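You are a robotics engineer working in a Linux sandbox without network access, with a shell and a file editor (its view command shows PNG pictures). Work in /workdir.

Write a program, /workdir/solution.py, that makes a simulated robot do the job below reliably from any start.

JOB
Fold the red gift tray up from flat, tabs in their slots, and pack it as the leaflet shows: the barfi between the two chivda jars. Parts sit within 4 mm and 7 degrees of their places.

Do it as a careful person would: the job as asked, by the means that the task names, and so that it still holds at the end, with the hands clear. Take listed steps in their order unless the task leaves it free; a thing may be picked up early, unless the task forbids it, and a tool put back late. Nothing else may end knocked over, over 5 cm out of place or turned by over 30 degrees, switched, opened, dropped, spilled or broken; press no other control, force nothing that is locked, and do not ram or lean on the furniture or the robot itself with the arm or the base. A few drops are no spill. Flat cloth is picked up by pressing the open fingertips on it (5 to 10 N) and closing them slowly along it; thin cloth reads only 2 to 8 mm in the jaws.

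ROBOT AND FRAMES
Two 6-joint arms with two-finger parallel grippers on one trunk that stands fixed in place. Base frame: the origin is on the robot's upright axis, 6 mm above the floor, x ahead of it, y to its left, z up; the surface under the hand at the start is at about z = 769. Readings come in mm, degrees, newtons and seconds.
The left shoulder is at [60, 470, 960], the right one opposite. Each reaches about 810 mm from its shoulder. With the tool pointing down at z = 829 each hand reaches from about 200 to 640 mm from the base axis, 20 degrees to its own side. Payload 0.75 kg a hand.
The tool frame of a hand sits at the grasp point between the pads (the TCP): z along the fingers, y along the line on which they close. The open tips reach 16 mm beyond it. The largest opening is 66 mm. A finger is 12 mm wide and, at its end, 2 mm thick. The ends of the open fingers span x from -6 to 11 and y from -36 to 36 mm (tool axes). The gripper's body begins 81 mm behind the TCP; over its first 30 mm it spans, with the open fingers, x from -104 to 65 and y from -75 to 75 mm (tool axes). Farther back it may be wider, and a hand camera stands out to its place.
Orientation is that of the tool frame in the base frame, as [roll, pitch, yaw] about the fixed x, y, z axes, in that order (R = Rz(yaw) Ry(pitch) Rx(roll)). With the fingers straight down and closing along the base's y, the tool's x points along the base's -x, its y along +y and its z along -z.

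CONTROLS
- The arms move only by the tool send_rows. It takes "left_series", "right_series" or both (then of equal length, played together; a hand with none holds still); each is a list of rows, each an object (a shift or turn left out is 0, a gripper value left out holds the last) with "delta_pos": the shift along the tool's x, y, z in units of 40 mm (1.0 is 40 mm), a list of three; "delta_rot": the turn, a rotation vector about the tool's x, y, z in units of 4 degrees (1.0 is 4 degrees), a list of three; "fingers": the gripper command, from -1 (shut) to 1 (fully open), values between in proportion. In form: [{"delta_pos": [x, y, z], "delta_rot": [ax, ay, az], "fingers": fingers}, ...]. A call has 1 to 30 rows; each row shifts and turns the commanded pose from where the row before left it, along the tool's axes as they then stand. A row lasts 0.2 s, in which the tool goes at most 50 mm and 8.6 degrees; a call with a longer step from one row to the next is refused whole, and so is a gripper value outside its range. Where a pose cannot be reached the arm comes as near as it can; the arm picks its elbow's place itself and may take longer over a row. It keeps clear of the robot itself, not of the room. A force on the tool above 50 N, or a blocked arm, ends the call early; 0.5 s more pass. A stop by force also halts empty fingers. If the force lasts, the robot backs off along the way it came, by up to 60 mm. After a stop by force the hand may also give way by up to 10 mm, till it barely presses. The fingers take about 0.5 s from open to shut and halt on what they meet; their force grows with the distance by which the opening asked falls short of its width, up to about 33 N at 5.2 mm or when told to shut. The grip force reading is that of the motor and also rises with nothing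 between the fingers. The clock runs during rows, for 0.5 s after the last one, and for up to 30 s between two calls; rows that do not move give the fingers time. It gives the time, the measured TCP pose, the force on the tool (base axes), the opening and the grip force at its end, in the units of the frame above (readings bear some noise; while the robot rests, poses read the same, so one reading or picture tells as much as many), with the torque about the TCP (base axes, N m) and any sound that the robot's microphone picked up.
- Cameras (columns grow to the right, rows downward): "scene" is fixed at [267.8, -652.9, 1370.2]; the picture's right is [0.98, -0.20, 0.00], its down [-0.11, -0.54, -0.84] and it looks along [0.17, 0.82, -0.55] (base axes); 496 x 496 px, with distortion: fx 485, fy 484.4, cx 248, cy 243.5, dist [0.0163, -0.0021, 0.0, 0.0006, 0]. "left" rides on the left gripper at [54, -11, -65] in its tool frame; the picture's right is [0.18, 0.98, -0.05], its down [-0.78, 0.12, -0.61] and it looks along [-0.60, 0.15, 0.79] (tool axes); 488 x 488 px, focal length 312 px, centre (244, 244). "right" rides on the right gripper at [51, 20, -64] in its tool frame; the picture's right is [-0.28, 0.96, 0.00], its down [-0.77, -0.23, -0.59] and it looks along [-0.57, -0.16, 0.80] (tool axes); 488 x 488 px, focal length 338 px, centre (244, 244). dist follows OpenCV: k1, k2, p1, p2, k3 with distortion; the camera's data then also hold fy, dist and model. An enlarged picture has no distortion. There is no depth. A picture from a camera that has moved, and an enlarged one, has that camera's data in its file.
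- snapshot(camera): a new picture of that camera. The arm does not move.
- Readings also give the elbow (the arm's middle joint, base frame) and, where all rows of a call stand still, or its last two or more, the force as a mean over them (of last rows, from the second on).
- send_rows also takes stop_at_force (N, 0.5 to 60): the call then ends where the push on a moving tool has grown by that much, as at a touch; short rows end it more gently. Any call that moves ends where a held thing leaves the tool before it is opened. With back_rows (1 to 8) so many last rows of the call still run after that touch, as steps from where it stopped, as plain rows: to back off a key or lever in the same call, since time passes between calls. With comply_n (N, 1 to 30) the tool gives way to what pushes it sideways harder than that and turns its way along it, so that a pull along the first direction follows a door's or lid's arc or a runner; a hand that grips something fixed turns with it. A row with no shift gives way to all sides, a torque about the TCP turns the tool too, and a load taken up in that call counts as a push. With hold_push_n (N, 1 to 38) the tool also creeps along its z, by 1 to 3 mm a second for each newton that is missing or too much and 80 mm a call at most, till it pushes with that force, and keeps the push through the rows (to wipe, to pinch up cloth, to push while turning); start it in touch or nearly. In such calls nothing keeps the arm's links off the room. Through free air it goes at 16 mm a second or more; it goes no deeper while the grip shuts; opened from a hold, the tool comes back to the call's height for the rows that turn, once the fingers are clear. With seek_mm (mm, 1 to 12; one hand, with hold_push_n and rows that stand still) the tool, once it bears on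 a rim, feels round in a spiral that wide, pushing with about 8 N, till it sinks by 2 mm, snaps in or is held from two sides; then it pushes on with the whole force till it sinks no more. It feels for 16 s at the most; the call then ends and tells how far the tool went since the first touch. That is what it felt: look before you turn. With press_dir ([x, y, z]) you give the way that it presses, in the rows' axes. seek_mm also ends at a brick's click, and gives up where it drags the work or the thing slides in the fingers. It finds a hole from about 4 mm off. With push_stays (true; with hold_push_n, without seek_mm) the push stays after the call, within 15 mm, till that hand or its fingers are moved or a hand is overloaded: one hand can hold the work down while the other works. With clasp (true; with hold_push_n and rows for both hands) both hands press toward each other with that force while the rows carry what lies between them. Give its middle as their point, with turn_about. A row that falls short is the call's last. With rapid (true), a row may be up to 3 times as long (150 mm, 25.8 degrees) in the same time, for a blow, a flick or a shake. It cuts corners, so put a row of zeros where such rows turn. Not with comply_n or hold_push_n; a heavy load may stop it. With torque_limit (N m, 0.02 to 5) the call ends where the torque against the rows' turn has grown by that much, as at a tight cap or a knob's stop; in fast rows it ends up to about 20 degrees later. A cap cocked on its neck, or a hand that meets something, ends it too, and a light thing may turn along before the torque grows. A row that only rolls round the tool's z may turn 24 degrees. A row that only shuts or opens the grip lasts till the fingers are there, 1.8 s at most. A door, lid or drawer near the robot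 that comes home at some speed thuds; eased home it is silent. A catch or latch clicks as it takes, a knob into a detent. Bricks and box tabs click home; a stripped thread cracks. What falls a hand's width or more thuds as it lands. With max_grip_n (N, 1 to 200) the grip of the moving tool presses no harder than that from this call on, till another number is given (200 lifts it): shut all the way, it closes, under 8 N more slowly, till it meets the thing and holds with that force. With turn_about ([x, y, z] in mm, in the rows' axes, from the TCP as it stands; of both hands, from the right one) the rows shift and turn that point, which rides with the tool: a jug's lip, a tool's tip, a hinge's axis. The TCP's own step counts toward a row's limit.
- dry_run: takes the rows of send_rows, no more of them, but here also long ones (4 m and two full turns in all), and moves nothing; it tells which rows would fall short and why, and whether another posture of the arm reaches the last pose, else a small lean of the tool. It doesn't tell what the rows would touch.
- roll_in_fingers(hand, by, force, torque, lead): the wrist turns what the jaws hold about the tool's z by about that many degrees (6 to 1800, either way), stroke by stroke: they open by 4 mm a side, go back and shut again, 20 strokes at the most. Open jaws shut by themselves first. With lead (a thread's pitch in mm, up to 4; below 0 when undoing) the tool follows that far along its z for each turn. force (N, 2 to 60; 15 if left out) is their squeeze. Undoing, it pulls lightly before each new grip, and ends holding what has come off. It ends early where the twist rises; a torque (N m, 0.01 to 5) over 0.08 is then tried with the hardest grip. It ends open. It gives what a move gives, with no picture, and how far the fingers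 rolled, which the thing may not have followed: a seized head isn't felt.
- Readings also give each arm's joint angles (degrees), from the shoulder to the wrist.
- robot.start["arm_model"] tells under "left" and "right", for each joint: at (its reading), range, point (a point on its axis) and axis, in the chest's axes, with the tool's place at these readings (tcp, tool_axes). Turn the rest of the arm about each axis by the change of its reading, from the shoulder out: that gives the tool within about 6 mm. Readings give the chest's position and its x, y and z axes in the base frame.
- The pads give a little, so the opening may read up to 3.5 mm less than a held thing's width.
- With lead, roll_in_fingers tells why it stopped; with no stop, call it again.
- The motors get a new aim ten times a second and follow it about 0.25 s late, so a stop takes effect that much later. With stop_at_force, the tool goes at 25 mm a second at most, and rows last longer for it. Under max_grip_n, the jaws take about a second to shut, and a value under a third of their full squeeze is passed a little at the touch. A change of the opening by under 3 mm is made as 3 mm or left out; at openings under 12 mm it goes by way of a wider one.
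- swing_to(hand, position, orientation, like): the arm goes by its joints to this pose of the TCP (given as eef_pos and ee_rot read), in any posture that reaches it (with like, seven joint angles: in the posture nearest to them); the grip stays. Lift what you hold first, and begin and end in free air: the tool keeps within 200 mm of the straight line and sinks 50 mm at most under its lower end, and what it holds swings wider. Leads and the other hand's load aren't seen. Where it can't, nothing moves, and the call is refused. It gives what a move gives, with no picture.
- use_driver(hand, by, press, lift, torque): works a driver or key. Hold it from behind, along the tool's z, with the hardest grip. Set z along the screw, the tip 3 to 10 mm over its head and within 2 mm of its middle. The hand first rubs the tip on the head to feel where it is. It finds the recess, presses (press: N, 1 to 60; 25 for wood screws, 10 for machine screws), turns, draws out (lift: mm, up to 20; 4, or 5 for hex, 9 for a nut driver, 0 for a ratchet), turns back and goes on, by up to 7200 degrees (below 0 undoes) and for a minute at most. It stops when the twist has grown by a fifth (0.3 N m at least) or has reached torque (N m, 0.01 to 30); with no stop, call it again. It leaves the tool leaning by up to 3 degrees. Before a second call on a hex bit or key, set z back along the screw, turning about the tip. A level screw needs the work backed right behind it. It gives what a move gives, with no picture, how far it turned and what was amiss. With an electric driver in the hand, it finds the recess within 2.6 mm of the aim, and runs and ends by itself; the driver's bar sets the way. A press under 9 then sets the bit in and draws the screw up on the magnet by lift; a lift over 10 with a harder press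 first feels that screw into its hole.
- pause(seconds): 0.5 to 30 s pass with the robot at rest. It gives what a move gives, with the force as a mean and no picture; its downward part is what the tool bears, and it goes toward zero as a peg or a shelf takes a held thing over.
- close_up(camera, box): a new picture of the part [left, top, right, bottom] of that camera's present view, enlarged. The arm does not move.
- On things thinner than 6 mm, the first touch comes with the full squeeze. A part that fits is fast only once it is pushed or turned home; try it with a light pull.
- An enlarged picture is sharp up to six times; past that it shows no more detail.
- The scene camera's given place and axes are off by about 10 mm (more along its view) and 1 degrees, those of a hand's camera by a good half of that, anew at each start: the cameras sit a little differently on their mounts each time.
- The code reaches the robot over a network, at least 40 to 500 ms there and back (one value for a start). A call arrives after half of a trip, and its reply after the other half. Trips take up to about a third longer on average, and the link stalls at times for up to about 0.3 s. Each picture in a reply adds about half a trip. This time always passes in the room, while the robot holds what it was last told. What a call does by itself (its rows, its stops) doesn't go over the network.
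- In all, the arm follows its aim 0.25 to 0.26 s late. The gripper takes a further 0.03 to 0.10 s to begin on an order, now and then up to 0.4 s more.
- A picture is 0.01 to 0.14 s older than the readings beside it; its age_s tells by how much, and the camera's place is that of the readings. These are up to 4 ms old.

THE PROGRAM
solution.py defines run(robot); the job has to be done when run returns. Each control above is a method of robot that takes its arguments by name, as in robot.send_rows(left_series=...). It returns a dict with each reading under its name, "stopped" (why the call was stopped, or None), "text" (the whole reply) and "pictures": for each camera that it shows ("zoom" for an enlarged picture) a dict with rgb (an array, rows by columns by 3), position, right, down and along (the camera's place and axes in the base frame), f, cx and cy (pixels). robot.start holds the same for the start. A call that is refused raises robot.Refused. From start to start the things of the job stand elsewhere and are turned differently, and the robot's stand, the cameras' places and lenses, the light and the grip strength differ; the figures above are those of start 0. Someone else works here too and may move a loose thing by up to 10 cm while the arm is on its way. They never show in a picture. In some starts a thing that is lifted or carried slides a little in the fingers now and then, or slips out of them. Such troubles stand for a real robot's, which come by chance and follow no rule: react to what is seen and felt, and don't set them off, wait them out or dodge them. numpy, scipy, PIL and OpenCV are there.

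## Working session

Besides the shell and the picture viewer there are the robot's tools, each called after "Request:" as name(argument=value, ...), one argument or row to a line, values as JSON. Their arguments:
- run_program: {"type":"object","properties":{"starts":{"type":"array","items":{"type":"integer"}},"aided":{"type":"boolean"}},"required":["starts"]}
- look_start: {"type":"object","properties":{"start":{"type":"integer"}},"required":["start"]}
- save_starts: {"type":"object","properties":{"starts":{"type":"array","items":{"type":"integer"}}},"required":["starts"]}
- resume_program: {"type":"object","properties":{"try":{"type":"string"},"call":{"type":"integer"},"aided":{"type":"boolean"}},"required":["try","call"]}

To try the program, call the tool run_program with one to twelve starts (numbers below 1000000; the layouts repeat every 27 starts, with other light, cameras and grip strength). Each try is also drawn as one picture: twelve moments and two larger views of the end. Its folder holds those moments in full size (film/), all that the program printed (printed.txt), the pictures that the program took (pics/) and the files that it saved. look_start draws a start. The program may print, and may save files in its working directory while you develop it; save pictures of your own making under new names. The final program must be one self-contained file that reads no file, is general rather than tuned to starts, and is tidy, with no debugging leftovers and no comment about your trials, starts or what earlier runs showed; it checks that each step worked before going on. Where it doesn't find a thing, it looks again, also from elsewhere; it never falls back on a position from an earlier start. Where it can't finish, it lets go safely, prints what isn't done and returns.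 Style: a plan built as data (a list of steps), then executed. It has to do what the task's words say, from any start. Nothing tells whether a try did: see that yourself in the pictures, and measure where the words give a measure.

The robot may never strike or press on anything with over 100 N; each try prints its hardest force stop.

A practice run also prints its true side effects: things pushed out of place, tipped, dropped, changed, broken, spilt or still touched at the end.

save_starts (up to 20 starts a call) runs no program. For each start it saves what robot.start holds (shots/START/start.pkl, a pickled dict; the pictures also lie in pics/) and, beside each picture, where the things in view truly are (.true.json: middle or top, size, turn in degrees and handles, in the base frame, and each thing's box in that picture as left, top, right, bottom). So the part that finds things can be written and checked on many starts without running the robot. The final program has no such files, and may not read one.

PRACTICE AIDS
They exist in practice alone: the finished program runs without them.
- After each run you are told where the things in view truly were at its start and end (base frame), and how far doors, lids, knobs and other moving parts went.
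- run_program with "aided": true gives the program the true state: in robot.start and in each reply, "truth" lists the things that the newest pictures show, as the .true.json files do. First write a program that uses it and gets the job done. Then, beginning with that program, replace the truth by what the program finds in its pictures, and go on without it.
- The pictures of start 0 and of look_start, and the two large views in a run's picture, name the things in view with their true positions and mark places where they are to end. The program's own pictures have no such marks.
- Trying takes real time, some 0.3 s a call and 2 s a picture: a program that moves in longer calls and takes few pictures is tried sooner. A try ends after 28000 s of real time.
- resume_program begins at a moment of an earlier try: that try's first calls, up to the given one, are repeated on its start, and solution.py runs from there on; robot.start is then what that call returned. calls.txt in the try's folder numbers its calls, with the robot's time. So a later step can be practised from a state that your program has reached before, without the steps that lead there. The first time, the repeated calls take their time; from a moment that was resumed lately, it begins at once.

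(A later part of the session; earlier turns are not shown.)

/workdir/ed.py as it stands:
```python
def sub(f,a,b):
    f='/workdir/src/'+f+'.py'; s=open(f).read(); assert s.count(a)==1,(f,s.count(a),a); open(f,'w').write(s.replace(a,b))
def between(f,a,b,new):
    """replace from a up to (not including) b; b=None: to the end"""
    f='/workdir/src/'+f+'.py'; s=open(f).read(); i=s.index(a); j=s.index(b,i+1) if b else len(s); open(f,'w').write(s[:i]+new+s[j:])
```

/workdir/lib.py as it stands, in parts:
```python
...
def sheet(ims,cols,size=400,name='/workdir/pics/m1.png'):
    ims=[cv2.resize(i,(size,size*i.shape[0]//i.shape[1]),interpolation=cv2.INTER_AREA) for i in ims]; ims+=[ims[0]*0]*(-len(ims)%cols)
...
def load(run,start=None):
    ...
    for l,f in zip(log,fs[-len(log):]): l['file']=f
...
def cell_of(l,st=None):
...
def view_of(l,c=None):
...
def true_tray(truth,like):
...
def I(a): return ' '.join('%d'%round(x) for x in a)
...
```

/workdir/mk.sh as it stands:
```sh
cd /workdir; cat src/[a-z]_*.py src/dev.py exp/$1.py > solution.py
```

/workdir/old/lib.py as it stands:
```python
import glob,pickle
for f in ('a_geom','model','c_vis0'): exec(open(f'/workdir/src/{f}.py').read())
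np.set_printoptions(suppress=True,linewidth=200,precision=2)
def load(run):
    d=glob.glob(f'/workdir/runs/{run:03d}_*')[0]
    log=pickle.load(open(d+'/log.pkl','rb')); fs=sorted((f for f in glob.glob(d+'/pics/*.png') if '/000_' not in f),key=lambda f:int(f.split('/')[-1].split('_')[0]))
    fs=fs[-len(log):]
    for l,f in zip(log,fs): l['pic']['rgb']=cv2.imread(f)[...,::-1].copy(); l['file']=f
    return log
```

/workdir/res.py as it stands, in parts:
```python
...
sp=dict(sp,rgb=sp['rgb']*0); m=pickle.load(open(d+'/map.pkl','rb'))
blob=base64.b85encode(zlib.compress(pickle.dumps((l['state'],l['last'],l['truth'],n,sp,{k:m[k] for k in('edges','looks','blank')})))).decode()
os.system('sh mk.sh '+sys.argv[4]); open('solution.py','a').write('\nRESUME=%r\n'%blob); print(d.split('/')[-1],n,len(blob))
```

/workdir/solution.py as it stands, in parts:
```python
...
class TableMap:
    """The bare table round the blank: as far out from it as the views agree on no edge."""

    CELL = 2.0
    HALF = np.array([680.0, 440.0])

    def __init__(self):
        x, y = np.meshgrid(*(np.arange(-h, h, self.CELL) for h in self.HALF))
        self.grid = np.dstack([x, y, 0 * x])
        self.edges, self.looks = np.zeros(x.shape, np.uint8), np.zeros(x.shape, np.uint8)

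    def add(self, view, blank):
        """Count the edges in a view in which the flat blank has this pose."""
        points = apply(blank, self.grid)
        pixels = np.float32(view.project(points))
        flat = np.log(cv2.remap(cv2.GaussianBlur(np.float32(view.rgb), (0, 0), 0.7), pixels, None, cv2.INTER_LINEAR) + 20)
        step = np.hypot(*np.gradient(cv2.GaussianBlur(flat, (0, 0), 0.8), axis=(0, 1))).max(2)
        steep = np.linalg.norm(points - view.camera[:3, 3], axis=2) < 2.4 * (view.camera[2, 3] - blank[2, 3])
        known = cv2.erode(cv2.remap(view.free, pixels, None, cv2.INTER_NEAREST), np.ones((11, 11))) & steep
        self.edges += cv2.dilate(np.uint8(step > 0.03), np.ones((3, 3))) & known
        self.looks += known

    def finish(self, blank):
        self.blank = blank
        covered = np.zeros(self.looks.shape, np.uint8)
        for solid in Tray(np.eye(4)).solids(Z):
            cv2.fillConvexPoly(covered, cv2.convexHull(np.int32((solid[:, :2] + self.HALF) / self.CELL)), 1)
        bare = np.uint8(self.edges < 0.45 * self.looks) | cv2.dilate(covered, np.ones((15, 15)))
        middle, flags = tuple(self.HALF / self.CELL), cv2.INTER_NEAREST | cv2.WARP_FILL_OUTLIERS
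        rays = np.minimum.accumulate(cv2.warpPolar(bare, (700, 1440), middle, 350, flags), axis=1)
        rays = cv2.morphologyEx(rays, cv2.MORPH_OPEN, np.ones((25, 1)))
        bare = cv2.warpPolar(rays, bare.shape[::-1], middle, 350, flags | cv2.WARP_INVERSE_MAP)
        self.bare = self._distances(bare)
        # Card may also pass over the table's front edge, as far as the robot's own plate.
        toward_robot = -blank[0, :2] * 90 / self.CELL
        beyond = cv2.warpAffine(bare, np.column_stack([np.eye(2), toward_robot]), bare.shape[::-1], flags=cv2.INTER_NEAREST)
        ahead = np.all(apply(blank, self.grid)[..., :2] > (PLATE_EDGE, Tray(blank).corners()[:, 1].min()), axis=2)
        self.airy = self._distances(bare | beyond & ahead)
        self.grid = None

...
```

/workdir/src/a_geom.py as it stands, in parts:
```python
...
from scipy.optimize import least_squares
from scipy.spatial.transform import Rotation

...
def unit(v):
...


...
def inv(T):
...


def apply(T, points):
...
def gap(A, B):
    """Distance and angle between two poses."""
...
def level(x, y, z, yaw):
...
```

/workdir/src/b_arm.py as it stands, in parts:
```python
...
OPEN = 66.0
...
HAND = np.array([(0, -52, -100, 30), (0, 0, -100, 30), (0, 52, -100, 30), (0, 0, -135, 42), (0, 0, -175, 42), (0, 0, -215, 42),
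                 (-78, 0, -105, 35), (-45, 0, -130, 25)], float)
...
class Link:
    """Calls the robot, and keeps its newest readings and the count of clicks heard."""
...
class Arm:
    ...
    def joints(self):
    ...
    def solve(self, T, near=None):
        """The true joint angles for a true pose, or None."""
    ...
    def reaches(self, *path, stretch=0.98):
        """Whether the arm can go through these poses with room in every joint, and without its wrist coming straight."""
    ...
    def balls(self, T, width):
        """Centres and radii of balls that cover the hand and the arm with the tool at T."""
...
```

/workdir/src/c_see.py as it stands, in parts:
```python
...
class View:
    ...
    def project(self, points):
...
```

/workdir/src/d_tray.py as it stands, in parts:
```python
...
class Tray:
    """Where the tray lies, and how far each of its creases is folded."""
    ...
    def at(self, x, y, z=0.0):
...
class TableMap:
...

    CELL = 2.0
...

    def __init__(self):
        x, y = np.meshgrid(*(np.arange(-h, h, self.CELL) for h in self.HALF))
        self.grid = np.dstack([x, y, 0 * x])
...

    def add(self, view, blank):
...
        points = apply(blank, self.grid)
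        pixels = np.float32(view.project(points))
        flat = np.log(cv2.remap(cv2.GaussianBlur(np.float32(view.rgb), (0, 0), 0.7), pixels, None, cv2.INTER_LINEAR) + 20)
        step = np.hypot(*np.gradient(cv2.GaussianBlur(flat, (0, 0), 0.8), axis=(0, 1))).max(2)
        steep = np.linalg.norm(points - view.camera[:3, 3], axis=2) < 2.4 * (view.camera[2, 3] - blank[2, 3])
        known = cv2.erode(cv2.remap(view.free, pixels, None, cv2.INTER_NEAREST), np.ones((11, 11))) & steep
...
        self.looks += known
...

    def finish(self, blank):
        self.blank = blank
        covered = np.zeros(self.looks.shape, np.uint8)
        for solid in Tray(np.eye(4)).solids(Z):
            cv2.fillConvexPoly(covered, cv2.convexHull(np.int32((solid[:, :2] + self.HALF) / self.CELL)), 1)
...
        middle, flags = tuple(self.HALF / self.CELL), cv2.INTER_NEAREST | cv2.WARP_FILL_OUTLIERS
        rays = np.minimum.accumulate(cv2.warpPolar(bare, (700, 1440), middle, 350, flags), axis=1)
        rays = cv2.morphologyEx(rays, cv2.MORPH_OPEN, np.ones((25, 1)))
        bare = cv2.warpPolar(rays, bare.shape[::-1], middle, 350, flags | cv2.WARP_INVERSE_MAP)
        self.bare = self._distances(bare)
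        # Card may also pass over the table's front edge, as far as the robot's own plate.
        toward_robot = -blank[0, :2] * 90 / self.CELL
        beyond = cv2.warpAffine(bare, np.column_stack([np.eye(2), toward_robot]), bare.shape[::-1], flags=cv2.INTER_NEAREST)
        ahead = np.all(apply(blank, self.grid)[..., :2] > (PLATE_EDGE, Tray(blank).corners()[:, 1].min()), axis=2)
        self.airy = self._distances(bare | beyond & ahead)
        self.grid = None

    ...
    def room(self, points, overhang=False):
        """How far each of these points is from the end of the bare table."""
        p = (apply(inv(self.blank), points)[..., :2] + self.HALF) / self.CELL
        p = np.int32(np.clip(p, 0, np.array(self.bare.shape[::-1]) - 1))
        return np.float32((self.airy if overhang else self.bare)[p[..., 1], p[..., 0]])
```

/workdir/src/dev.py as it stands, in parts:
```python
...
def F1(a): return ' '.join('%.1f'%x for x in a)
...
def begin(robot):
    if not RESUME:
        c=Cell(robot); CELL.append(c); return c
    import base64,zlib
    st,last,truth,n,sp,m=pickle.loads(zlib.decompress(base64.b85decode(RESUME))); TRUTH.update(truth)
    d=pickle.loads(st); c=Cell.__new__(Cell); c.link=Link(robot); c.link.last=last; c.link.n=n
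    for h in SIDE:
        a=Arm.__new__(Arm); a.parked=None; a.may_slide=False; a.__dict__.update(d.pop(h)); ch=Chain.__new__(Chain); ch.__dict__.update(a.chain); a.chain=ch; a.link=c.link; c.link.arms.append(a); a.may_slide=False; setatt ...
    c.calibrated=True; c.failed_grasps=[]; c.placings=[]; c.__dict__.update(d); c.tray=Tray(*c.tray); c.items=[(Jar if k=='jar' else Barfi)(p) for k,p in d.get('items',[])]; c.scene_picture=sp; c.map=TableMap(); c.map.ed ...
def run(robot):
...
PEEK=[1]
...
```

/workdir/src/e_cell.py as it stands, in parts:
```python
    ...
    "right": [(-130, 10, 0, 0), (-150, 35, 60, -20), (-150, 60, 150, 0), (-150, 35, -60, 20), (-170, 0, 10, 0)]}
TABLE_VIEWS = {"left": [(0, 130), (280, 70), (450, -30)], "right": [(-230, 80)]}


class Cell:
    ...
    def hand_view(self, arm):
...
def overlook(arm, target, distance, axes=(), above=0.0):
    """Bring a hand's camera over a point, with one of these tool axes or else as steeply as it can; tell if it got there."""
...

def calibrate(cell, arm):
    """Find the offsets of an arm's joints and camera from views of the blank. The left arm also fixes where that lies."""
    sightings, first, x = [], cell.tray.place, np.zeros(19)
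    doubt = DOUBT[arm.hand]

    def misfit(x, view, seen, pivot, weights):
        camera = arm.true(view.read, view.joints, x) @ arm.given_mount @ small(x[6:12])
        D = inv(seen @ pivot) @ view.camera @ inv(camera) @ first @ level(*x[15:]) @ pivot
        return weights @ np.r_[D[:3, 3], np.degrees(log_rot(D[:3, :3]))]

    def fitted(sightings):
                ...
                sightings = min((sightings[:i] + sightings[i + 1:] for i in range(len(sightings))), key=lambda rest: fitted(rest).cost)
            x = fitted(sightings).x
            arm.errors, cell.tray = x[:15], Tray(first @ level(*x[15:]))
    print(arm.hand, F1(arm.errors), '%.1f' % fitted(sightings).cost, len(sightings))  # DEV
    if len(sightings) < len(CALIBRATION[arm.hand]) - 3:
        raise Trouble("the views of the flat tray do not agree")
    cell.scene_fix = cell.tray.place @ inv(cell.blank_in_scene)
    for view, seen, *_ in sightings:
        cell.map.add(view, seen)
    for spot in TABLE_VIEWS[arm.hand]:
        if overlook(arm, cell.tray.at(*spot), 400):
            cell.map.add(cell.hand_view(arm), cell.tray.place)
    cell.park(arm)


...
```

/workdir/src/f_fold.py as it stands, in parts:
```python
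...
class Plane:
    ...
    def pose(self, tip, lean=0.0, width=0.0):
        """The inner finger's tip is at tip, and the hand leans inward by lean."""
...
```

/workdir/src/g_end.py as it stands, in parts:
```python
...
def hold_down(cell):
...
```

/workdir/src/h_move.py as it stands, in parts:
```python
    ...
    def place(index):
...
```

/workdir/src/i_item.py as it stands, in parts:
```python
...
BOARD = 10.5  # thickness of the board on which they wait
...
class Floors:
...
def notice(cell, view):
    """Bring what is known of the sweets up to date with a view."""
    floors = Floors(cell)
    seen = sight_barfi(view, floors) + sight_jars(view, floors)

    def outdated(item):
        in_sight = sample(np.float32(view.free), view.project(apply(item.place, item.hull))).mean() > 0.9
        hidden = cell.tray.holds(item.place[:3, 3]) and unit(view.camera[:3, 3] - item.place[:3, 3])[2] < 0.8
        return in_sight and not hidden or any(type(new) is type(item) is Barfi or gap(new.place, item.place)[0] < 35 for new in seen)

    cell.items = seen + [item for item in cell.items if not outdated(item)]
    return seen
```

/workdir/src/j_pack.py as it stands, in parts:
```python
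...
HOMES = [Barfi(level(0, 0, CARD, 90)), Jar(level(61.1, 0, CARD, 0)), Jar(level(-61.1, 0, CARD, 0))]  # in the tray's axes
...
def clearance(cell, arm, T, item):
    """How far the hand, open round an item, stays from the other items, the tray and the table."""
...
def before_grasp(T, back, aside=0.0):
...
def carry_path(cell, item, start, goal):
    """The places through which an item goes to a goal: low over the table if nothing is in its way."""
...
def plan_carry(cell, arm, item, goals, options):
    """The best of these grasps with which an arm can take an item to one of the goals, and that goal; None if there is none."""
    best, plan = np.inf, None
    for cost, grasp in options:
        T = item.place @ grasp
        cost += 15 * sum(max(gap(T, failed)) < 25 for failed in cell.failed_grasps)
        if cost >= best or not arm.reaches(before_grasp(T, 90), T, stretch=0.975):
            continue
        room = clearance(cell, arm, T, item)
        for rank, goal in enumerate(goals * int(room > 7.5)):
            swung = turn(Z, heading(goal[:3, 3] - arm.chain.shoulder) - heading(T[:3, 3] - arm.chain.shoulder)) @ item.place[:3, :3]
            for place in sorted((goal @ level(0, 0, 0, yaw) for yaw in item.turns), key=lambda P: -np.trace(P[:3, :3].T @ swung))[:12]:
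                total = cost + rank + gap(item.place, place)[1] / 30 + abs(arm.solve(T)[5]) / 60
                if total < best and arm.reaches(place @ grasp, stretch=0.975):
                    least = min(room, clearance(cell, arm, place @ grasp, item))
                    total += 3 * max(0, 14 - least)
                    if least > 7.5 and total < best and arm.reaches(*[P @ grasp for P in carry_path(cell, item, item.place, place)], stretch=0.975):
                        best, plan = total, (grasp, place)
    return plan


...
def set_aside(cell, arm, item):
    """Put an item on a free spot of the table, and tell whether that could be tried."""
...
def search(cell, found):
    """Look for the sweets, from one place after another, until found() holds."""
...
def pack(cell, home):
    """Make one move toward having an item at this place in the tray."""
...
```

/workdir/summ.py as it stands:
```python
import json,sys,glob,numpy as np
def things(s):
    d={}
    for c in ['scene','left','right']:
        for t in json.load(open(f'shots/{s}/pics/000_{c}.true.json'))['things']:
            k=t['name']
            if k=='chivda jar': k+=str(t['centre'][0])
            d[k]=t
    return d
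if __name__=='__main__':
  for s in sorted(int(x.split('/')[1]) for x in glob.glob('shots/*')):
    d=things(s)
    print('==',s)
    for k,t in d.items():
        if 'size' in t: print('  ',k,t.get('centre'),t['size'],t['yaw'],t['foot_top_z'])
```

View /workdir/pics/m1.png

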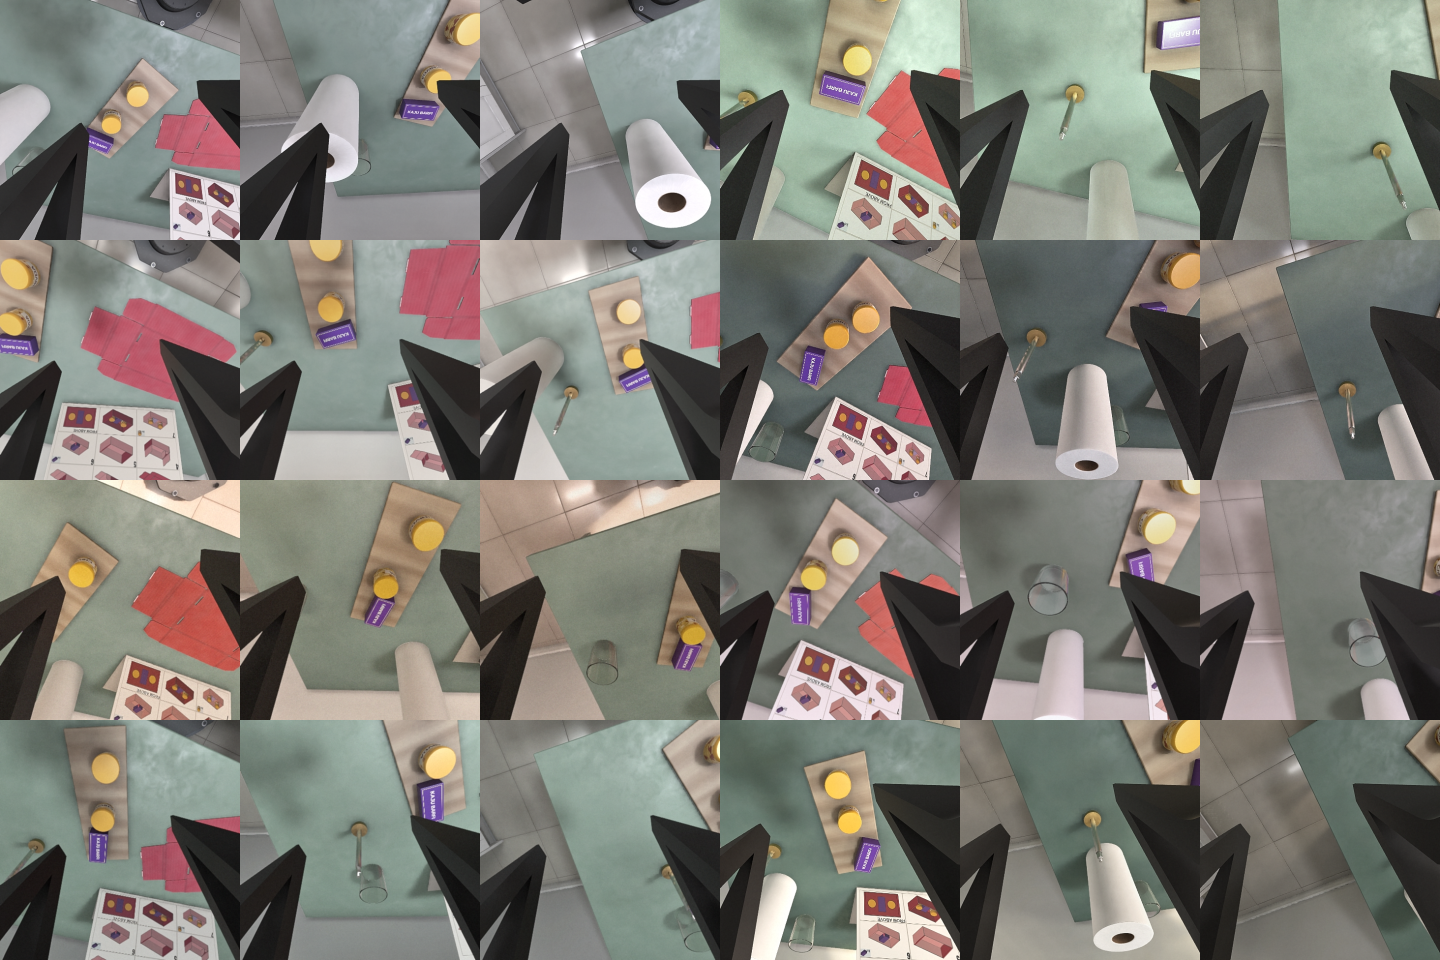

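```bash
cd /workdir && python3 - <<'E'
from ed import *
sub('d_tray','''    """The bare table round the blank: as far out from it as the views agree on no edge."""

    CELL = 2.0
    HALF = np.array([680.0, 440.0])
''','''    """The bare table round the blank, as far out from it as the views agree on no edge; and where other things stand."""

    CELL = 2.0
    HALF = np.array([820.0, 440.0])
    TALL = 250.0  # the height that other things are taken to have
''')
sub('d_tray','''        self.edges, self.looks = np.zeros(x.shape, np.uint8), np.zeros(x.shape, np.uint8)
''','''        self.edges, self.looks, self.top = np.zeros((3, *x.shape), np.uint8)
''')
sub('d_tray','''        """Count the edges in a view in which the flat blank has this pose."""''','''        """Count the edges in a view in which the flat blank has this pose, and note where it shows the table's greenish top."""''')
sub('d_tray','''        self.edges += cv2.dilate(np.uint8(step > 0.03), np.ones((3, 3))) & known
        self.looks += known
''','''        edges = cv2.dilate(np.uint8(step > 0.03), np.ones((3, 3))) & known
        self.edges += edges
        self.looks += known
        smooth = cv2.morphologyEx(known - edges, cv2.MORPH_OPEN, np.ones((13, 13))) > 0
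        if smooth.any():
            greenness = cv2.blur(flat[..., 1] - flat[..., 0], (3, 3))
            _, labels, stats, _ = cv2.connectedComponentsWithStats(np.uint8(smooth & (greenness > np.percentile(greenness[smooth], 85) - 0.11)))
            self.top |= (labels > 0) & (stats[labels, cv2.CC_STAT_AREA] > 1500)
''')
sub('d_tray','''        bare = np.uint8(self.edges < 0.45 * self.looks) | cv2.dilate(covered, np.ones((15, 15)))
''','''        covered = cv2.dilate(covered, np.ones((15, 15)))
        table = cv2.erode(cv2.fillConvexPoly(0 * covered, cv2.convexHull(cv2.findNonZero(self.top | covered)), 1), np.ones((15, 15)))
        taken = table & (self.looks > 0) & ~cv2.dilate(self.top | covered, np.ones((7, 7)))
        self.others = apply(blank, self.grid[::4, ::4][taken[::4, ::4] > 0])[:, :2]
        bare = np.uint8(self.edges < 0.45 * self.looks) | covered
''')
E
cat > t24.py <<'E'
from lib import *
ims=[]
run=int(sys.argv[1])
for s in map(int,sys.argv[2:]):
    L=[l for l in load(run,s)]; L=[l for l in L if l['n']<60]; c=cell_of(L[-1]); blank=c.map.blank; m=TableMap(); t0=time.time()
    for l in L:
        if l['cam']=='scene' and l is not L[0]: continue
        if cell_of(l).tray and gap(cell_of(l).tray.place,blank)[0]>25 and l['n']>30: break
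        v=view_of(l,c); m.add(v,blank)
    m.finish(blank); pickle.dump(m.others,open(f'pics/others{s%27}.pkl','wb'))
    im=np.dstack([np.uint8(m.looks>0)*80,m.top*150+np.uint8(m.looks>0)*80,np.uint8(m.looks>0)*80])
    P=lambda p:tuple(np.int32((apply(inv(blank),(*p[:2],blank[2,3]))[:2]+m.HALF)/2))
    for p in m.others: cv2.circle(im,P(p),2,(0,0,255),-1)
    for k,t in L[-1]['truth'].items():
        if k in('kitchen roll','press plunger','barfi pack') or 'glass' in k or 'tumbler' in k: cv2.circle(im,P(t['centre']),int(t['size'][0]/4),(255,0,0),2)
    ims.append(im); print(s,len(m.others),'%.1f'%(time.time()-t0))
sheet(ims,3,500)
E
python3 t24.py 93 14 18 22 26 8 4 0 6
```

```text
14 2235 1.6
18 2496 1.7
22 2933 1.6
26 3765 1.4
8 2505 1.7
4 2965 1.5
0 2999 1.5
6 2545 1.5
```

View /workdir/pics/m1.png

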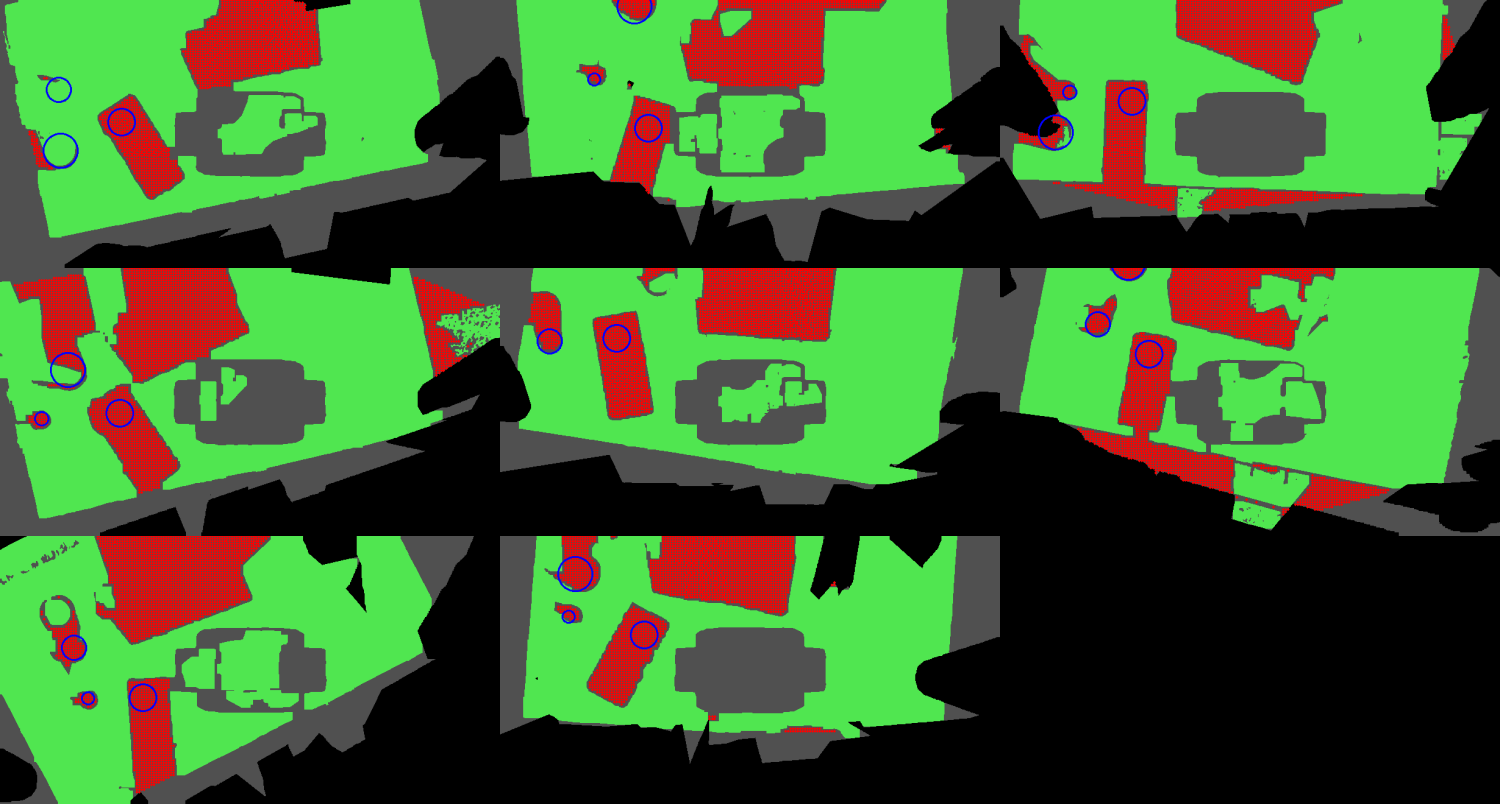

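```bash
cd /workdir && cat > t25.py <<'E'
from lib import *
for s in (14,8,18,26,4,22):
    L=load(93,s); c=cell_of(L[-1]); blank=c.map.blank; m=TableMap()
    for l in L[-4:]:
        view=view_of(l,c); points=apply(blank,m.grid); pixels=np.float32(view.project(points))
        flat=np.log(cv2.remap(cv2.GaussianBlur(np.float32(view.rgb),(0,0),0.7),pixels,None,cv2.INTER_LINEAR)+20)
        step=np.hypot(*np.gradient(cv2.GaussianBlur(flat,(0,0),0.8),axis=(0,1))).max(2)
        steep=np.linalg.norm(points-view.camera[:3,3],axis=2)<2.4*(view.camera[2,3]-blank[2,3])
        known=cv2.erode(cv2.remap(view.free,pixels,None,cv2.INTER_NEAREST),np.ones((11,11)))&steep
        e=cv2.dilate(np.uint8(step>0.02),np.ones((3,3)))&known
        sm=cv2.morphologyEx(known-e,cv2.MORPH_OPEN,np.ones((13,13)))
        n,lab,st,_=cv2.connectedComponentsWithStats(sm)
        g=100*(flat[...,1]-flat[...,0]); 
        print(s,l['cam'][0],' | '.join('%dk %d(%d..%d)'%(st[i,4]/1000,np.median(g[lab==i]),*np.percentile(g[lab==i],(3,97))) for i in np.argsort(-st[:,4])[:6] if i and st[i,4]>1500))
E
python3 t25.py
```

```text
14 s 85k 7(4..8) | 8k -3(-4..-3) | 5k -61(-65..-57) | 5k -3(-4..-3) | 4k -5(-6..-4)
14 r 20k 10(9..11) | 15k 8(7..10) | 4k -1(-2..0)
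14 r 41k 10(8..11) | 3k -1(-2..0) | 1k -2(-3..-2)
14 r 8k 8(6..10) | 8k -1(-1..0) | 6k -1(-2..0) | 4k 10(9..11) | 4k -3(-4..-2)
8 s 107k 8(7..10) | 8k -61(-64..-56) | 4k -2(-3..-2) | 3k -2(-3..-2) | 3k -4(-6..-3)
8 r 27k 4(1..5)
8 r 25k 4(1..5) | 1k -7(-8..-6)
8 r 30k 3(1..5) | 4k -8(-9..-7) | 1k -13(-14..-12)
18 s 54k 13(12..14) | 8k -63(-67..-59) | 8k 13(12..14) | 3k 13(12..14) | 1k 13(12..14)
18 r 11k 12(11..13) | 6k 12(11..13) | 1k 10(9..11)
18 r 26k 12(10..13)
18 r 33k 12(10..14) | 2k 0(-2..0) | 2k 0(0..1)
26 s 35k 2(0..3) | 26k 2(-9..4) | 5k -10(-11..-10) | 5k -5(-12..-2) | 5k -94(-100..-89)
26 r 6k 7(4..9) | 4k 9(7..10) | 4k 9(7..10) | 3k 7(6..9) | 2k -4(-5..-4)
26 r 14k 8(6..9) | 11k -5(-6..-4) | 4k 9(7..10)
26 r 9k 6(4..9) | 5k 9(7..10) | 1k 8(7..10)
4 s 87k 8(-3..9) | 45k 7(5..8) | 21k -55(-58..-51) | 14k -3(-4..-3) | 3k -10(-10..-9)
4 r 7k 2(1..3) | 6k 3(2..4)
4 r 19k 2(0..4)
4 r 22k 2(0..4) | 2k -9(-10..-8) | 1k -8(-10..-7)
22 s 89k 12(9..14) | 11k -58(-62..-53) | 2k -58(-61..-54)
22 r 13k 8(5..9) | 1k 7(6..7) | 1k -61(-66..-58)
22 r 28k 8(5..10) | 1k -61(-65..-58)
22 r 31k 8(5..9) | 4k 6(5..7) | 3k -5(-6..-3)
```

```bash
cd /workdir && python3 - <<'E'
from ed import *
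sub('d_tray','''    def add(self, view, blank):
        """Count the edges in a view in which the flat blank has this pose, and note where it shows the table's greenish top."""''','''    def add(self, view, blank, wide=True):
        """Count the edges in a view in which the flat blank has this pose. In a wide view the table's top is what is greenest."""''')
sub('d_tray','if smooth.any():','if wide and smooth.any():')
sub('d_tray','np.percentile(greenness[smooth], 85) - 0.11','np.percentile(greenness[smooth], 90) - 0.065')
sub('d_tray','''    HALF = np.array([820.0, 440.0])''','''    HALF = np.array([820.0, 480.0])''')
sub('e_cell','''        cell.map.add(view, seen)
    for spot in TABLE_VIEWS[arm.hand]:
        if overlook(arm, cell.tray.at(*spot), 400):
            cell.map.add(cell.hand_view(arm), cell.tray.place)
''','''        cell.map.add(view, seen, wide=False)


def map_table(cell, arm):
    for spot in TABLE_VIEWS[arm.hand]:
        if overlook(arm, cell.tray.at(*spot), 400):
            cell.map.add(cell.hand_view(arm), cell.tray.place)
    for spot in LOOKOUTS[arm.hand]:
        if overlook(arm, np.array([*spot, cell.table]), 420, above=cell.table + TableMap.TALL):
            cell.map.add(cell.hand_view(arm), cell.tray.place)
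''')
sub('e_cell','''        calibrate(cell, arm)
''','''        calibrate(cell, arm)
        map_table(cell, arm)
''')
sub('e_cell','''TABLE_VIEWS = {"left": [(0, 130), (280, 70), (450, -30)], "right": [(-230, 80)]}
''','''# Places of the table that are looked at: round the blank in its own axes, and farther off in those of the base.
TABLE_VIEWS = {"left": [(0, 130), (280, 70), (450, -30)], "right": [(-230, 80)]}
LOOKOUTS = {"left": [], "right": [(470, -130), (600, -300), (470, -470)]}
''')
E
sed -i 's/m.add(v,blank)/m.add(v,blank,v.camera[2,3]-blank[2,3]>335)/' t24.py; python3 t24.py 93 14 18 22 26 8 4 0 6 | tr '\n' ' '; python3 -c "
import cv2; i=cv2.imread('/workdir/pics/m1.png'); cv2.imwrite('/workdir/pics/m1.png',cv2.resize(i,None,fx=.7,fy=.7,interpolation=cv2.INTER_AREA))"
```

```text
14 2517 1.6 18 3071 1.7 22 2657 1.6 26 4016 1.5 8 2860 1.6 4 2823 1.6 0 3049 1.6 6 3219 1.5 
```

View /workdir/pics/m1.png

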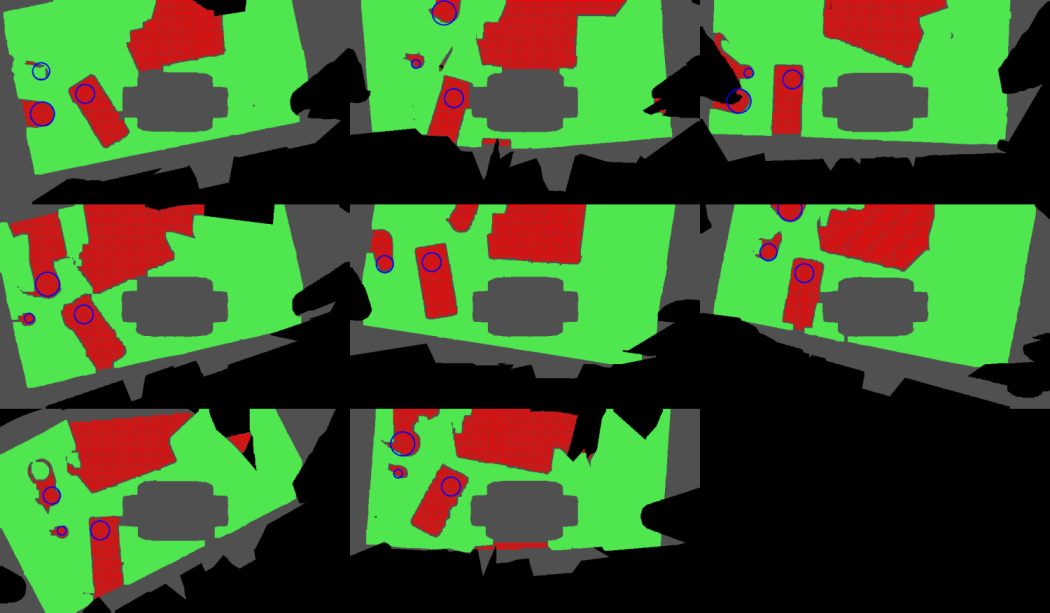

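```bash
cd /workdir && python3 - <<'E'
from ed import *
sub('d_tray','cv2.convexHull(cv2.findNonZero(self.top | covered)), 1)','cv2.convexHull(cv2.findNonZero(self.top if self.top.any() else covered)), 1)')
sub('d_tray','''        return np.float32((self.airy if overhang else self.bare)[p[..., 1], p[..., 0]])
''','''        return np.float32((self.airy if overhang else self.bare)[p[..., 1], p[..., 0]])

    def intrusion(self, centres, radii):
        """How deep these balls go into the space that is kept free round other things."""
        low = centres[:, 2] - radii < self.blank[2, 3] + self.TALL
        return np.max(radii[low, None] + 20 - cdist(centres[low, :2], self.others), initial=0)

    def take_as_low(self, point):
        """What is close round one of the sweets is only the board that they wait on."""
        self.others = self.others[np.linalg.norm(self.others - point[:2], axis=1) > 120]
''')
sub('a_geom','from scipy.spatial.transform','from scipy.spatial.distance import cdist\nfrom scipy.spatial.transform')
sub('i_item','''    cell.items = seen + [item for item in cell.items if not outdated(item)]
''','''    cell.items = seen + [item for item in cell.items if not outdated(item)]
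    for item in seen:
        cell.map.take_as_low(item.place[:3, 3])
''')
sub('j_pack','''    best, plan = np.inf, None
    for cost, grasp in options:''','''    def risk(poses):
        return 1.5 * max(cell.map.intrusion(*arm.balls(T, OPEN)) for T in poses)

    best, plan = np.inf, None
    way_in = unit((arm.chain.shoulder - item.place[:3, 3]) * (1, 1, 0)) + Z / 3
    for cost, grasp in options:''')
sub('j_pack','''        room = clearance(cell, arm, T, item)
        for rank, goal in enumerate(goals * int(room > 7.5)):''','''        room = clearance(cell, arm, T, item)
        cost += risk([T] + [pose(None, d * way_in) @ before_grasp(T, 90) for d in (0, 100, 200)])
        for rank, goal in enumerate(goals * int(room > 7.5 and cost < best)):''')
sub('j_pack','''                    if least > 7.5 and total < best and arm.reaches(*[P @ grasp for P in carry_path(cell, item, item.place, place)], stretch=0.975):
                        best, plan = total, (grasp, place)
''','''                    path = [P @ grasp for P in carry_path(cell, item, item.place, place)] if least > 7.5 and total < best else None
                    if path and arm.reaches(*path, stretch=0.975) and (total := total + risk(path[2:8:2]) / 2) < best:
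                        best, plan = total, (grasp, place)
''')
sub('dev',"c.map.edges,c.map.looks=m['edges'],m['looks'];","c.map.edges,c.map.looks,c.map.top=[np.pad(a,[((n-k)//2,)*2 for n,k in zip(c.map.top.shape,a.shape)]) for a in (m['edges'],m['looks'],m.get('top',np.uint8(m['looks']>0)))];")
E
sed -i "s/for k in('edges','looks','blank')/for k in('edges','looks','blank','top') if k in m/" res.py
cat > t26.py <<'E'
from lib import *
for s in (14,18,22,26,8,4,0,6):
    L=load(93,s); c=cell_of(L[-1]); blank=c.map.blank; m=TableMap()
    for l in L:
        if l['cam']=='scene' and l is not L[0]: continue
        v=view_of(l,c); m.add(v,blank,v.camera[2,3]-blank[2,3]>335)
    m.finish(blank); c.map=m; c.items=[]; c.placings=[]
    c.tray=Tray(level(420,250,blank[2,3],100),[90]*12); tr=L[-1]['truth']; W=blank@inv(true_tray(tr,Tray(blank)).place)
    for t in [tr['barfi pack']]+max((l['truth'].get('jars',{}).get('all',[]) for l in L),key=len):
        P=W@level(*t['centre'][:2],0,t['yaw']); P[2,3]=c.table+BOARD; c.items.append((Jar if 'jar' in t['name'] else Barfi)(P)); m.take_as_low(P[:3,3])
    out=[]
    for it in list(c.items):
        def carry(cell,arm,item,g,goal):
            T=item.place@g; tc=min([np.min(np.maximum(np.linalg.norm(b[0][:,:2]-apply(W,t['centre'])[:2],axis=1)-t['size'][0]/2,b[0][:,2]-c.table-t['size'][2])-b[1]) for k,t in tr.items() if k in('kitchen roll','press plunger') or 'glass' in k or 'tumbler' in k for S in (T,before_grasp(T,90)) for b in [arm.balls(S,OPEN)]])
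            out.append('%s lean %d intr %d true %d'%(item.name[0],np.degrees(np.arccos(-T[2,2])),m.intrusion(*arm.balls(T,OPEN)),tc))
        t0=time.time(); ok=set_aside(c,c.right,it); out.append('(%s%.1fs)'%('' if ok else 'NONE ',time.time()-t0)); c.items.remove(it)
    print(s,*out)
E
python3 t26.py; python3 - <<'E'
from lib import *
for l in load(92,38):
    if 303<l['n']<365 and l['last']['right_eef_pos'][2]<900: print(l['n'],l['last']['right_joint angles'])
print(cell_of(l).right.chain.range.T)
for r,s in [(92,36),(92,37),(92,39),(92,40),(92,41),(90,28),(90,31),(90,32),(90,34),(90,35)]:
    q=[l['last']['right_joint angles'] for l in load(r,s) if l['last']['right_eef_pos'][2]<900 and 45<l['last']['right_grip_width']<55]
    print(s,I(q[0][4:6]),'/',I(q[-1][4:6]),end='; ')
E
python3 v3.py 92 36 425 427 434
```

```text
   lost barfi
305 [69.9, 30.7, 0.0, 108.0, 31.3, -17.9, -25.7]
319 [66.8, 28.4, 0.0, 117.6, 3.8, -28.5, -2.4]
332 [66.0, 25.5, 0.0, 118.1, -2.0, -21.0, 1.4]
346 [66.2, 22.9, 0.0, 123.5, 0.4, -23.9, -0.7]
359 [64.4, 20.5, 0.0, 128.6, -6.5, -26.9, 3.7]
[[-175. -104.    2. -175. -105. -175.]
 [ 175.   70.  178.  175.  126.  175.]]
36 20 45 / 46 57; 37 27 39 / 17 17; 39 45 48 / 44 18; 40 25 25 / 58 46; 41 33 39 / 53 51; 28 20 36 / 51 58; 31 22 38 / 49 52; 32 0 26 / 55 51; 34 14 26 / -27 25; 35 36 50 / 19 15; ['425', '427', '434']
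425 90 89 90 90 90 90 90 94 86 90 95 85 [456.  237.  789.5]
427 90 89 90 90 90 90 90 94 86 90 95 85 [456.  237.  789.5]
434 90 89 90 90 90 90 90 94 86 90 95 85 [456.  237.  789.5]Traceback (most recent call last):
  File "/workdir/t26.py", line 16, in <module>
    t0=time.time(); ok=set_aside(c,c.right,it); out.append('(%s%.1fs)'%('' if ok else 'NONE ',time.time()-t0)); c.items.remove(it)
                                                                                                                ~~~~~~~~~~~~~~^^^^
ValueError: list.remove(x): x not in list
```

View /workdir/pics/m1.png

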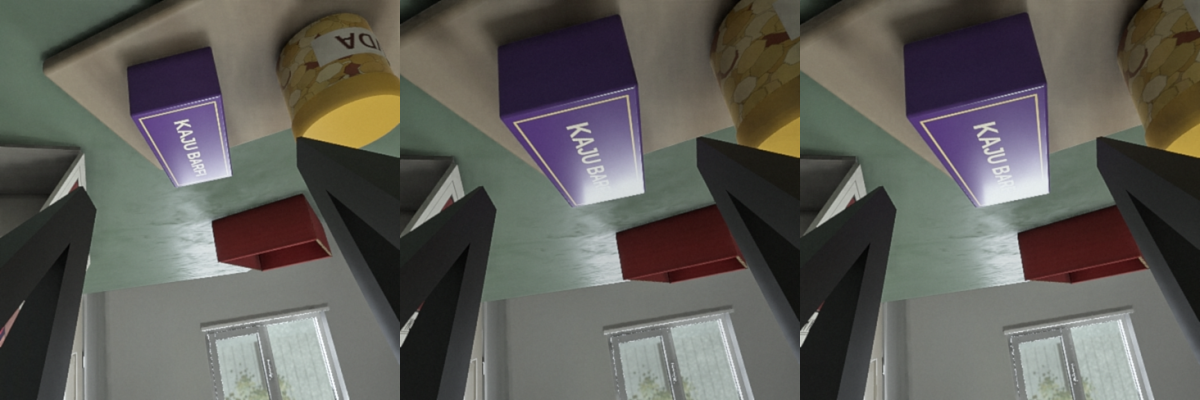

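```bash
cd /workdir && sed -i 's/        t0=time.time(); ok=set_aside/        import lib; lib.carry=carry; t0=time.time(); ok=set_aside/' t26.py && python3 t26.py; cat > exp/e17.py <<'E'
def trial(c):
    VERB[0]=1; PEEK[0]=0
    _c=Link.call
    def cc(s,control,**k):
        r=_c(s,control,**k)
        if any('out of reach' in key for key in r): print({a:b for a,b in r.items() if 'reach' in a}); print('cmd',F1(c.right.chain.solve(c.right.sent,c.right.joints())),'now',F1(c.right.joints()),I(apply(c.right.sent,HAND[:,:3])[:,::2].ravel()))
        return r
    Link.call=cc
    hold_down(c)
E
python3 res.py 92 38 302 e17
```

```text
14 b lean 17 intr 0 true 11 (0.3s) j lean 0 intr 0 true 164 (0.3s) j lean 0 intr 0 true 102 (0.2s)
18 b lean 4 intr 0 true 84 (0.6s) j lean 0 intr 0 true 271 (0.2s) j lean 0 intr 0 true 181 (0.3s)
22 b lean 10 intr 0 true 39 (0.3s) j lean 0 intr 0 true 122 (0.4s) j lean 0 intr 0 true 108 (0.3s)
26 b lean 15 intr 0 true 106 (0.3s) j lean 15 intr 0 true 293 (0.9s) j lean 15 intr 0 true 179 (1.1s)
8 b lean 24 intr 0 true 74 (0.3s) j lean 0 intr 0 true 210 (0.3s) j lean 4 intr 0 true 110 (0.2s)
4 b lean 10 intr 0 true 71 (0.1s) j lean 0 intr 0 true 165 (0.3s) j lean 0 intr 0 true 96 (0.4s)
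0 b lean 10 intr 0 true 92 (0.1s) j lean 0 intr 0 true 159 (0.2s) j lean 0 intr 0 true 109 (0.2s)
6 b lean 35 intr 0 true 177 (0.2s) j lean 0 intr 0 true 158 (0.3s) j lean 0 intr 0 true 128 (0.3s)
092_start38 302 57048
```

Request:
resume_program(
  try="092_start38",
  call=302,
  aided=true,
)

```text
start 38: the program ran to its end; ended at 608 s after 7 calls; force stops 0; side effects: gift left roll is still touched; picture: runs/094_start38/film.png
truly, at the start (base frame, mm): gift tray middle [406.0, 152.0, 753.0], turned -93.0 degrees; barfi pack middle [543.0, -216.0, 777.0], turned -152.0 degrees; chivda jar middle [364.0, -210.0, 787.0], turned 124.0 degrees; chivda jar middle [440.0, -227.0, 787.0], turned -78.0 degrees; gift tray right front ear middle [301.0, 21.0, 753.0], turned to 0.0 degrees (shut 90.0, open 0.0); gift tray front wall middle [305.0, 157.0, 753.0], turned to 0.0 degrees (shut 90.0, open 0.0); gift tray right outer wall middle [400.0, 13.0, 753.0], turned to 0.0 degrees (shut 90.0, open 0.0); gift tray right wall top middle [398.0, -22.0, 753.0], turned to 0.0 degrees (shut 90.0, open 0.0); snack board middle [441.0, -240.0, 757.0], turned -86.0 degrees; gift tray right inner wall middle [397.0, -57.0, 753.0], turned to 0.0 degrees (shut 90.0, open 0.0); gift tray right back ear middle [499.0, 12.0, 753.0], turned to 0.0 degrees (shut 90.0, open 0.0); gift tray back wall middle [506.0, 148.0, 753.0], turned to 0.0 degrees (shut 90.0, open 0.0); gift tray left front ear middle [313.0, 293.0, 753.0], turned to 0.0 degrees (shut 90.0, open 0.0); gift tray left outer wall middle [412.0, 292.0, 753.0], turned to 0.0 degrees (shut 90.0, open 0.0); gift tray left wall top middle [414.0, 327.0, 753.0], turned to 0.0 degrees (shut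 90.0, open 0.0); gift tray left back ear middle [511.0, 284.0, 753.0], turned to 0.0 degrees (shut 90.0, open 0.0)
truly, at the end (base frame, mm): gift tray middle [348.0, 142.0, 756.0], turned 60.0 degrees; barfi pack middle [543.0, -216.0, 777.0], turned -152.0 degrees; chivda jar middle [364.0, -210.0, 787.0], turned 124.0 degrees; chivda jar middle [440.0, -227.0, 787.0], turned -78.0 degrees; gift tray left wall top middle [295.0, 50.0, 816.0], turned to 95.0 degrees (shut 90.0, open 0.0); gift tray left outer wall middle [293.0, 47.0, 785.0], turned to 89.6 degrees (shut 90.0, open 0.0); gift tray left inner wall middle [297.0, 53.0, 785.0], turned to 85.4 degrees (shut 90.0, open 0.0); gift tray left front ear middle [328.0, 31.0, 784.0], turned to 89.6 degrees (shut 90.0, open 0.0); gift tray left back ear middle [261.0, 70.0, 785.0], turned to 89.6 degrees (shut 90.0, open 0.0); gift tray front wall middle [408.0, 106.0, 787.0], turned to 89.2 degrees (shut 90.0, open 0.0); gift tray back wall middle [287.0, 177.0, 787.0], turned to 87.7 degrees (shut 90.0, open 0.0); gift tray right back ear middle [356.0, 294.0, 789.0], turned to 0.1 degrees (shut 90.0, open 0.0); gift tray right front ear middle [479.0, 222.0, 788.0], turned to -5.7 degrees (shut 90.0, open 0.0); gift tray right outer wall middle [419.0, 262.0, 758.0], turned to -0.0 degrees (shut 90.0, open 0.0); gift tray right wall top middle [437.0, 293.0, 759.0], turned to -0.0 degrees (shut 90.0, open 0.0); gift tray right inner wall middle [453.0, 320.0, 772.0], turned to 22.5 degrees (shut 90.0, open 0.0)
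truly, parts that move: gift tray right front ear turns from 90 (shut) to 0 (open) degrees: 0 at the start, -19.8 to 0 on the way, -5.7 at the end; gift tray front wall turns from 90 (shut) to 0 (open) degrees: 0 at the start, 0 to 145.8 on the way, 89.2 at the end; gift tray right outer wall turns from 90 (shut) to 0 (open) degrees: 0 at the start, -0.1 to 1.1 on the way, -0 at the end; gift tray right wall top turns from 90 (shut) to 0 (open) degrees: 0 at the start, -0.5 to 3.1 on the way, -0 at the end; gift tray right inner wall turns from 90 (shut) to 0 (open) degrees: 0 at the start, 0 to 51.5 on the way, 22.5 at the end; gift tray right back ear turns from 90 (shut) to 0 (open) degrees: 0 at the start, -11.3 to 0.2 on the way, 0.1 at the end; gift tray back wall turns from 90 (shut) to 0 (open) degrees: 0 at the start, 0 to 142.2 on the way, 87.7 at the end; gift tray left front ear turns from 90 (shut) to 0 (open) degrees: 0 at the start, -19.8 to 133.6 on the way, 89.6 at the end
```

```bash
cd /workdir && sed 's/  */ /g' runs/094_start38/printed.txt | cut -c1-300; cat > exp/e18.py <<'E'
def trial(c):
    VERB[0]=1; PEEK[0]=0
    search(c,lambda:any(type(i) is Barfi for i in c.items))
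    print(np.round(c.right.lag,2).tolist())
    pack(c,HOMES[0])
E
python3 res.py 92 36 437 e18
```

```text
 #305 r hold_down tips -98.0 -24.0 83.1 / -97.9 26.0 83.3 err 0.1 1.0 -1.2 F -7 0 5 w 50.0 0.0
 glance 0.99 0.01 0.3 0.0
 #307 r hold_down tips -97.2 -25.9 69.8 / -97.7 24.1 69.7 err 0.5 -0.9 -0.8 F 3 1 9 w 50.0 0.0
 #308 r hold_down tips -98.0 -25.9 69.0 / -98.4 24.1 68.8 err -0.1 -1.0 -1.5 F 3 1 22 w 50.0 0.1
{'right hand out of reach, approached as far as the arm can': "row 1 (row 1: the arm would meet the robot's body; short by 5.0 mm and 1.0 degrees)"}
cmd 68.9 35.4 110.4 26.1 -16.1 -19.9 now 69.4 32.6 108.1 25.2 -19.1 -20.4 284 857 239 857 193 856 225 879 210 906 195 932 261 919 241 910
 #309 r hold_down tips -98.0 -25.9 69.0 / -98.4 24.1 68.8 err 0.0 0.0 0.0 F 1 0 23 w 50.0 0.0
FAIL Trouble('the right hand was stopped: right hand out of reach, approached as far as the arm can') [('trial', 2114), ('hold_down', 1190), ('_shown', 2058), ('go', 363), ('_send', 381), ('_check', 408)]
 
092_start36 437 59575
```

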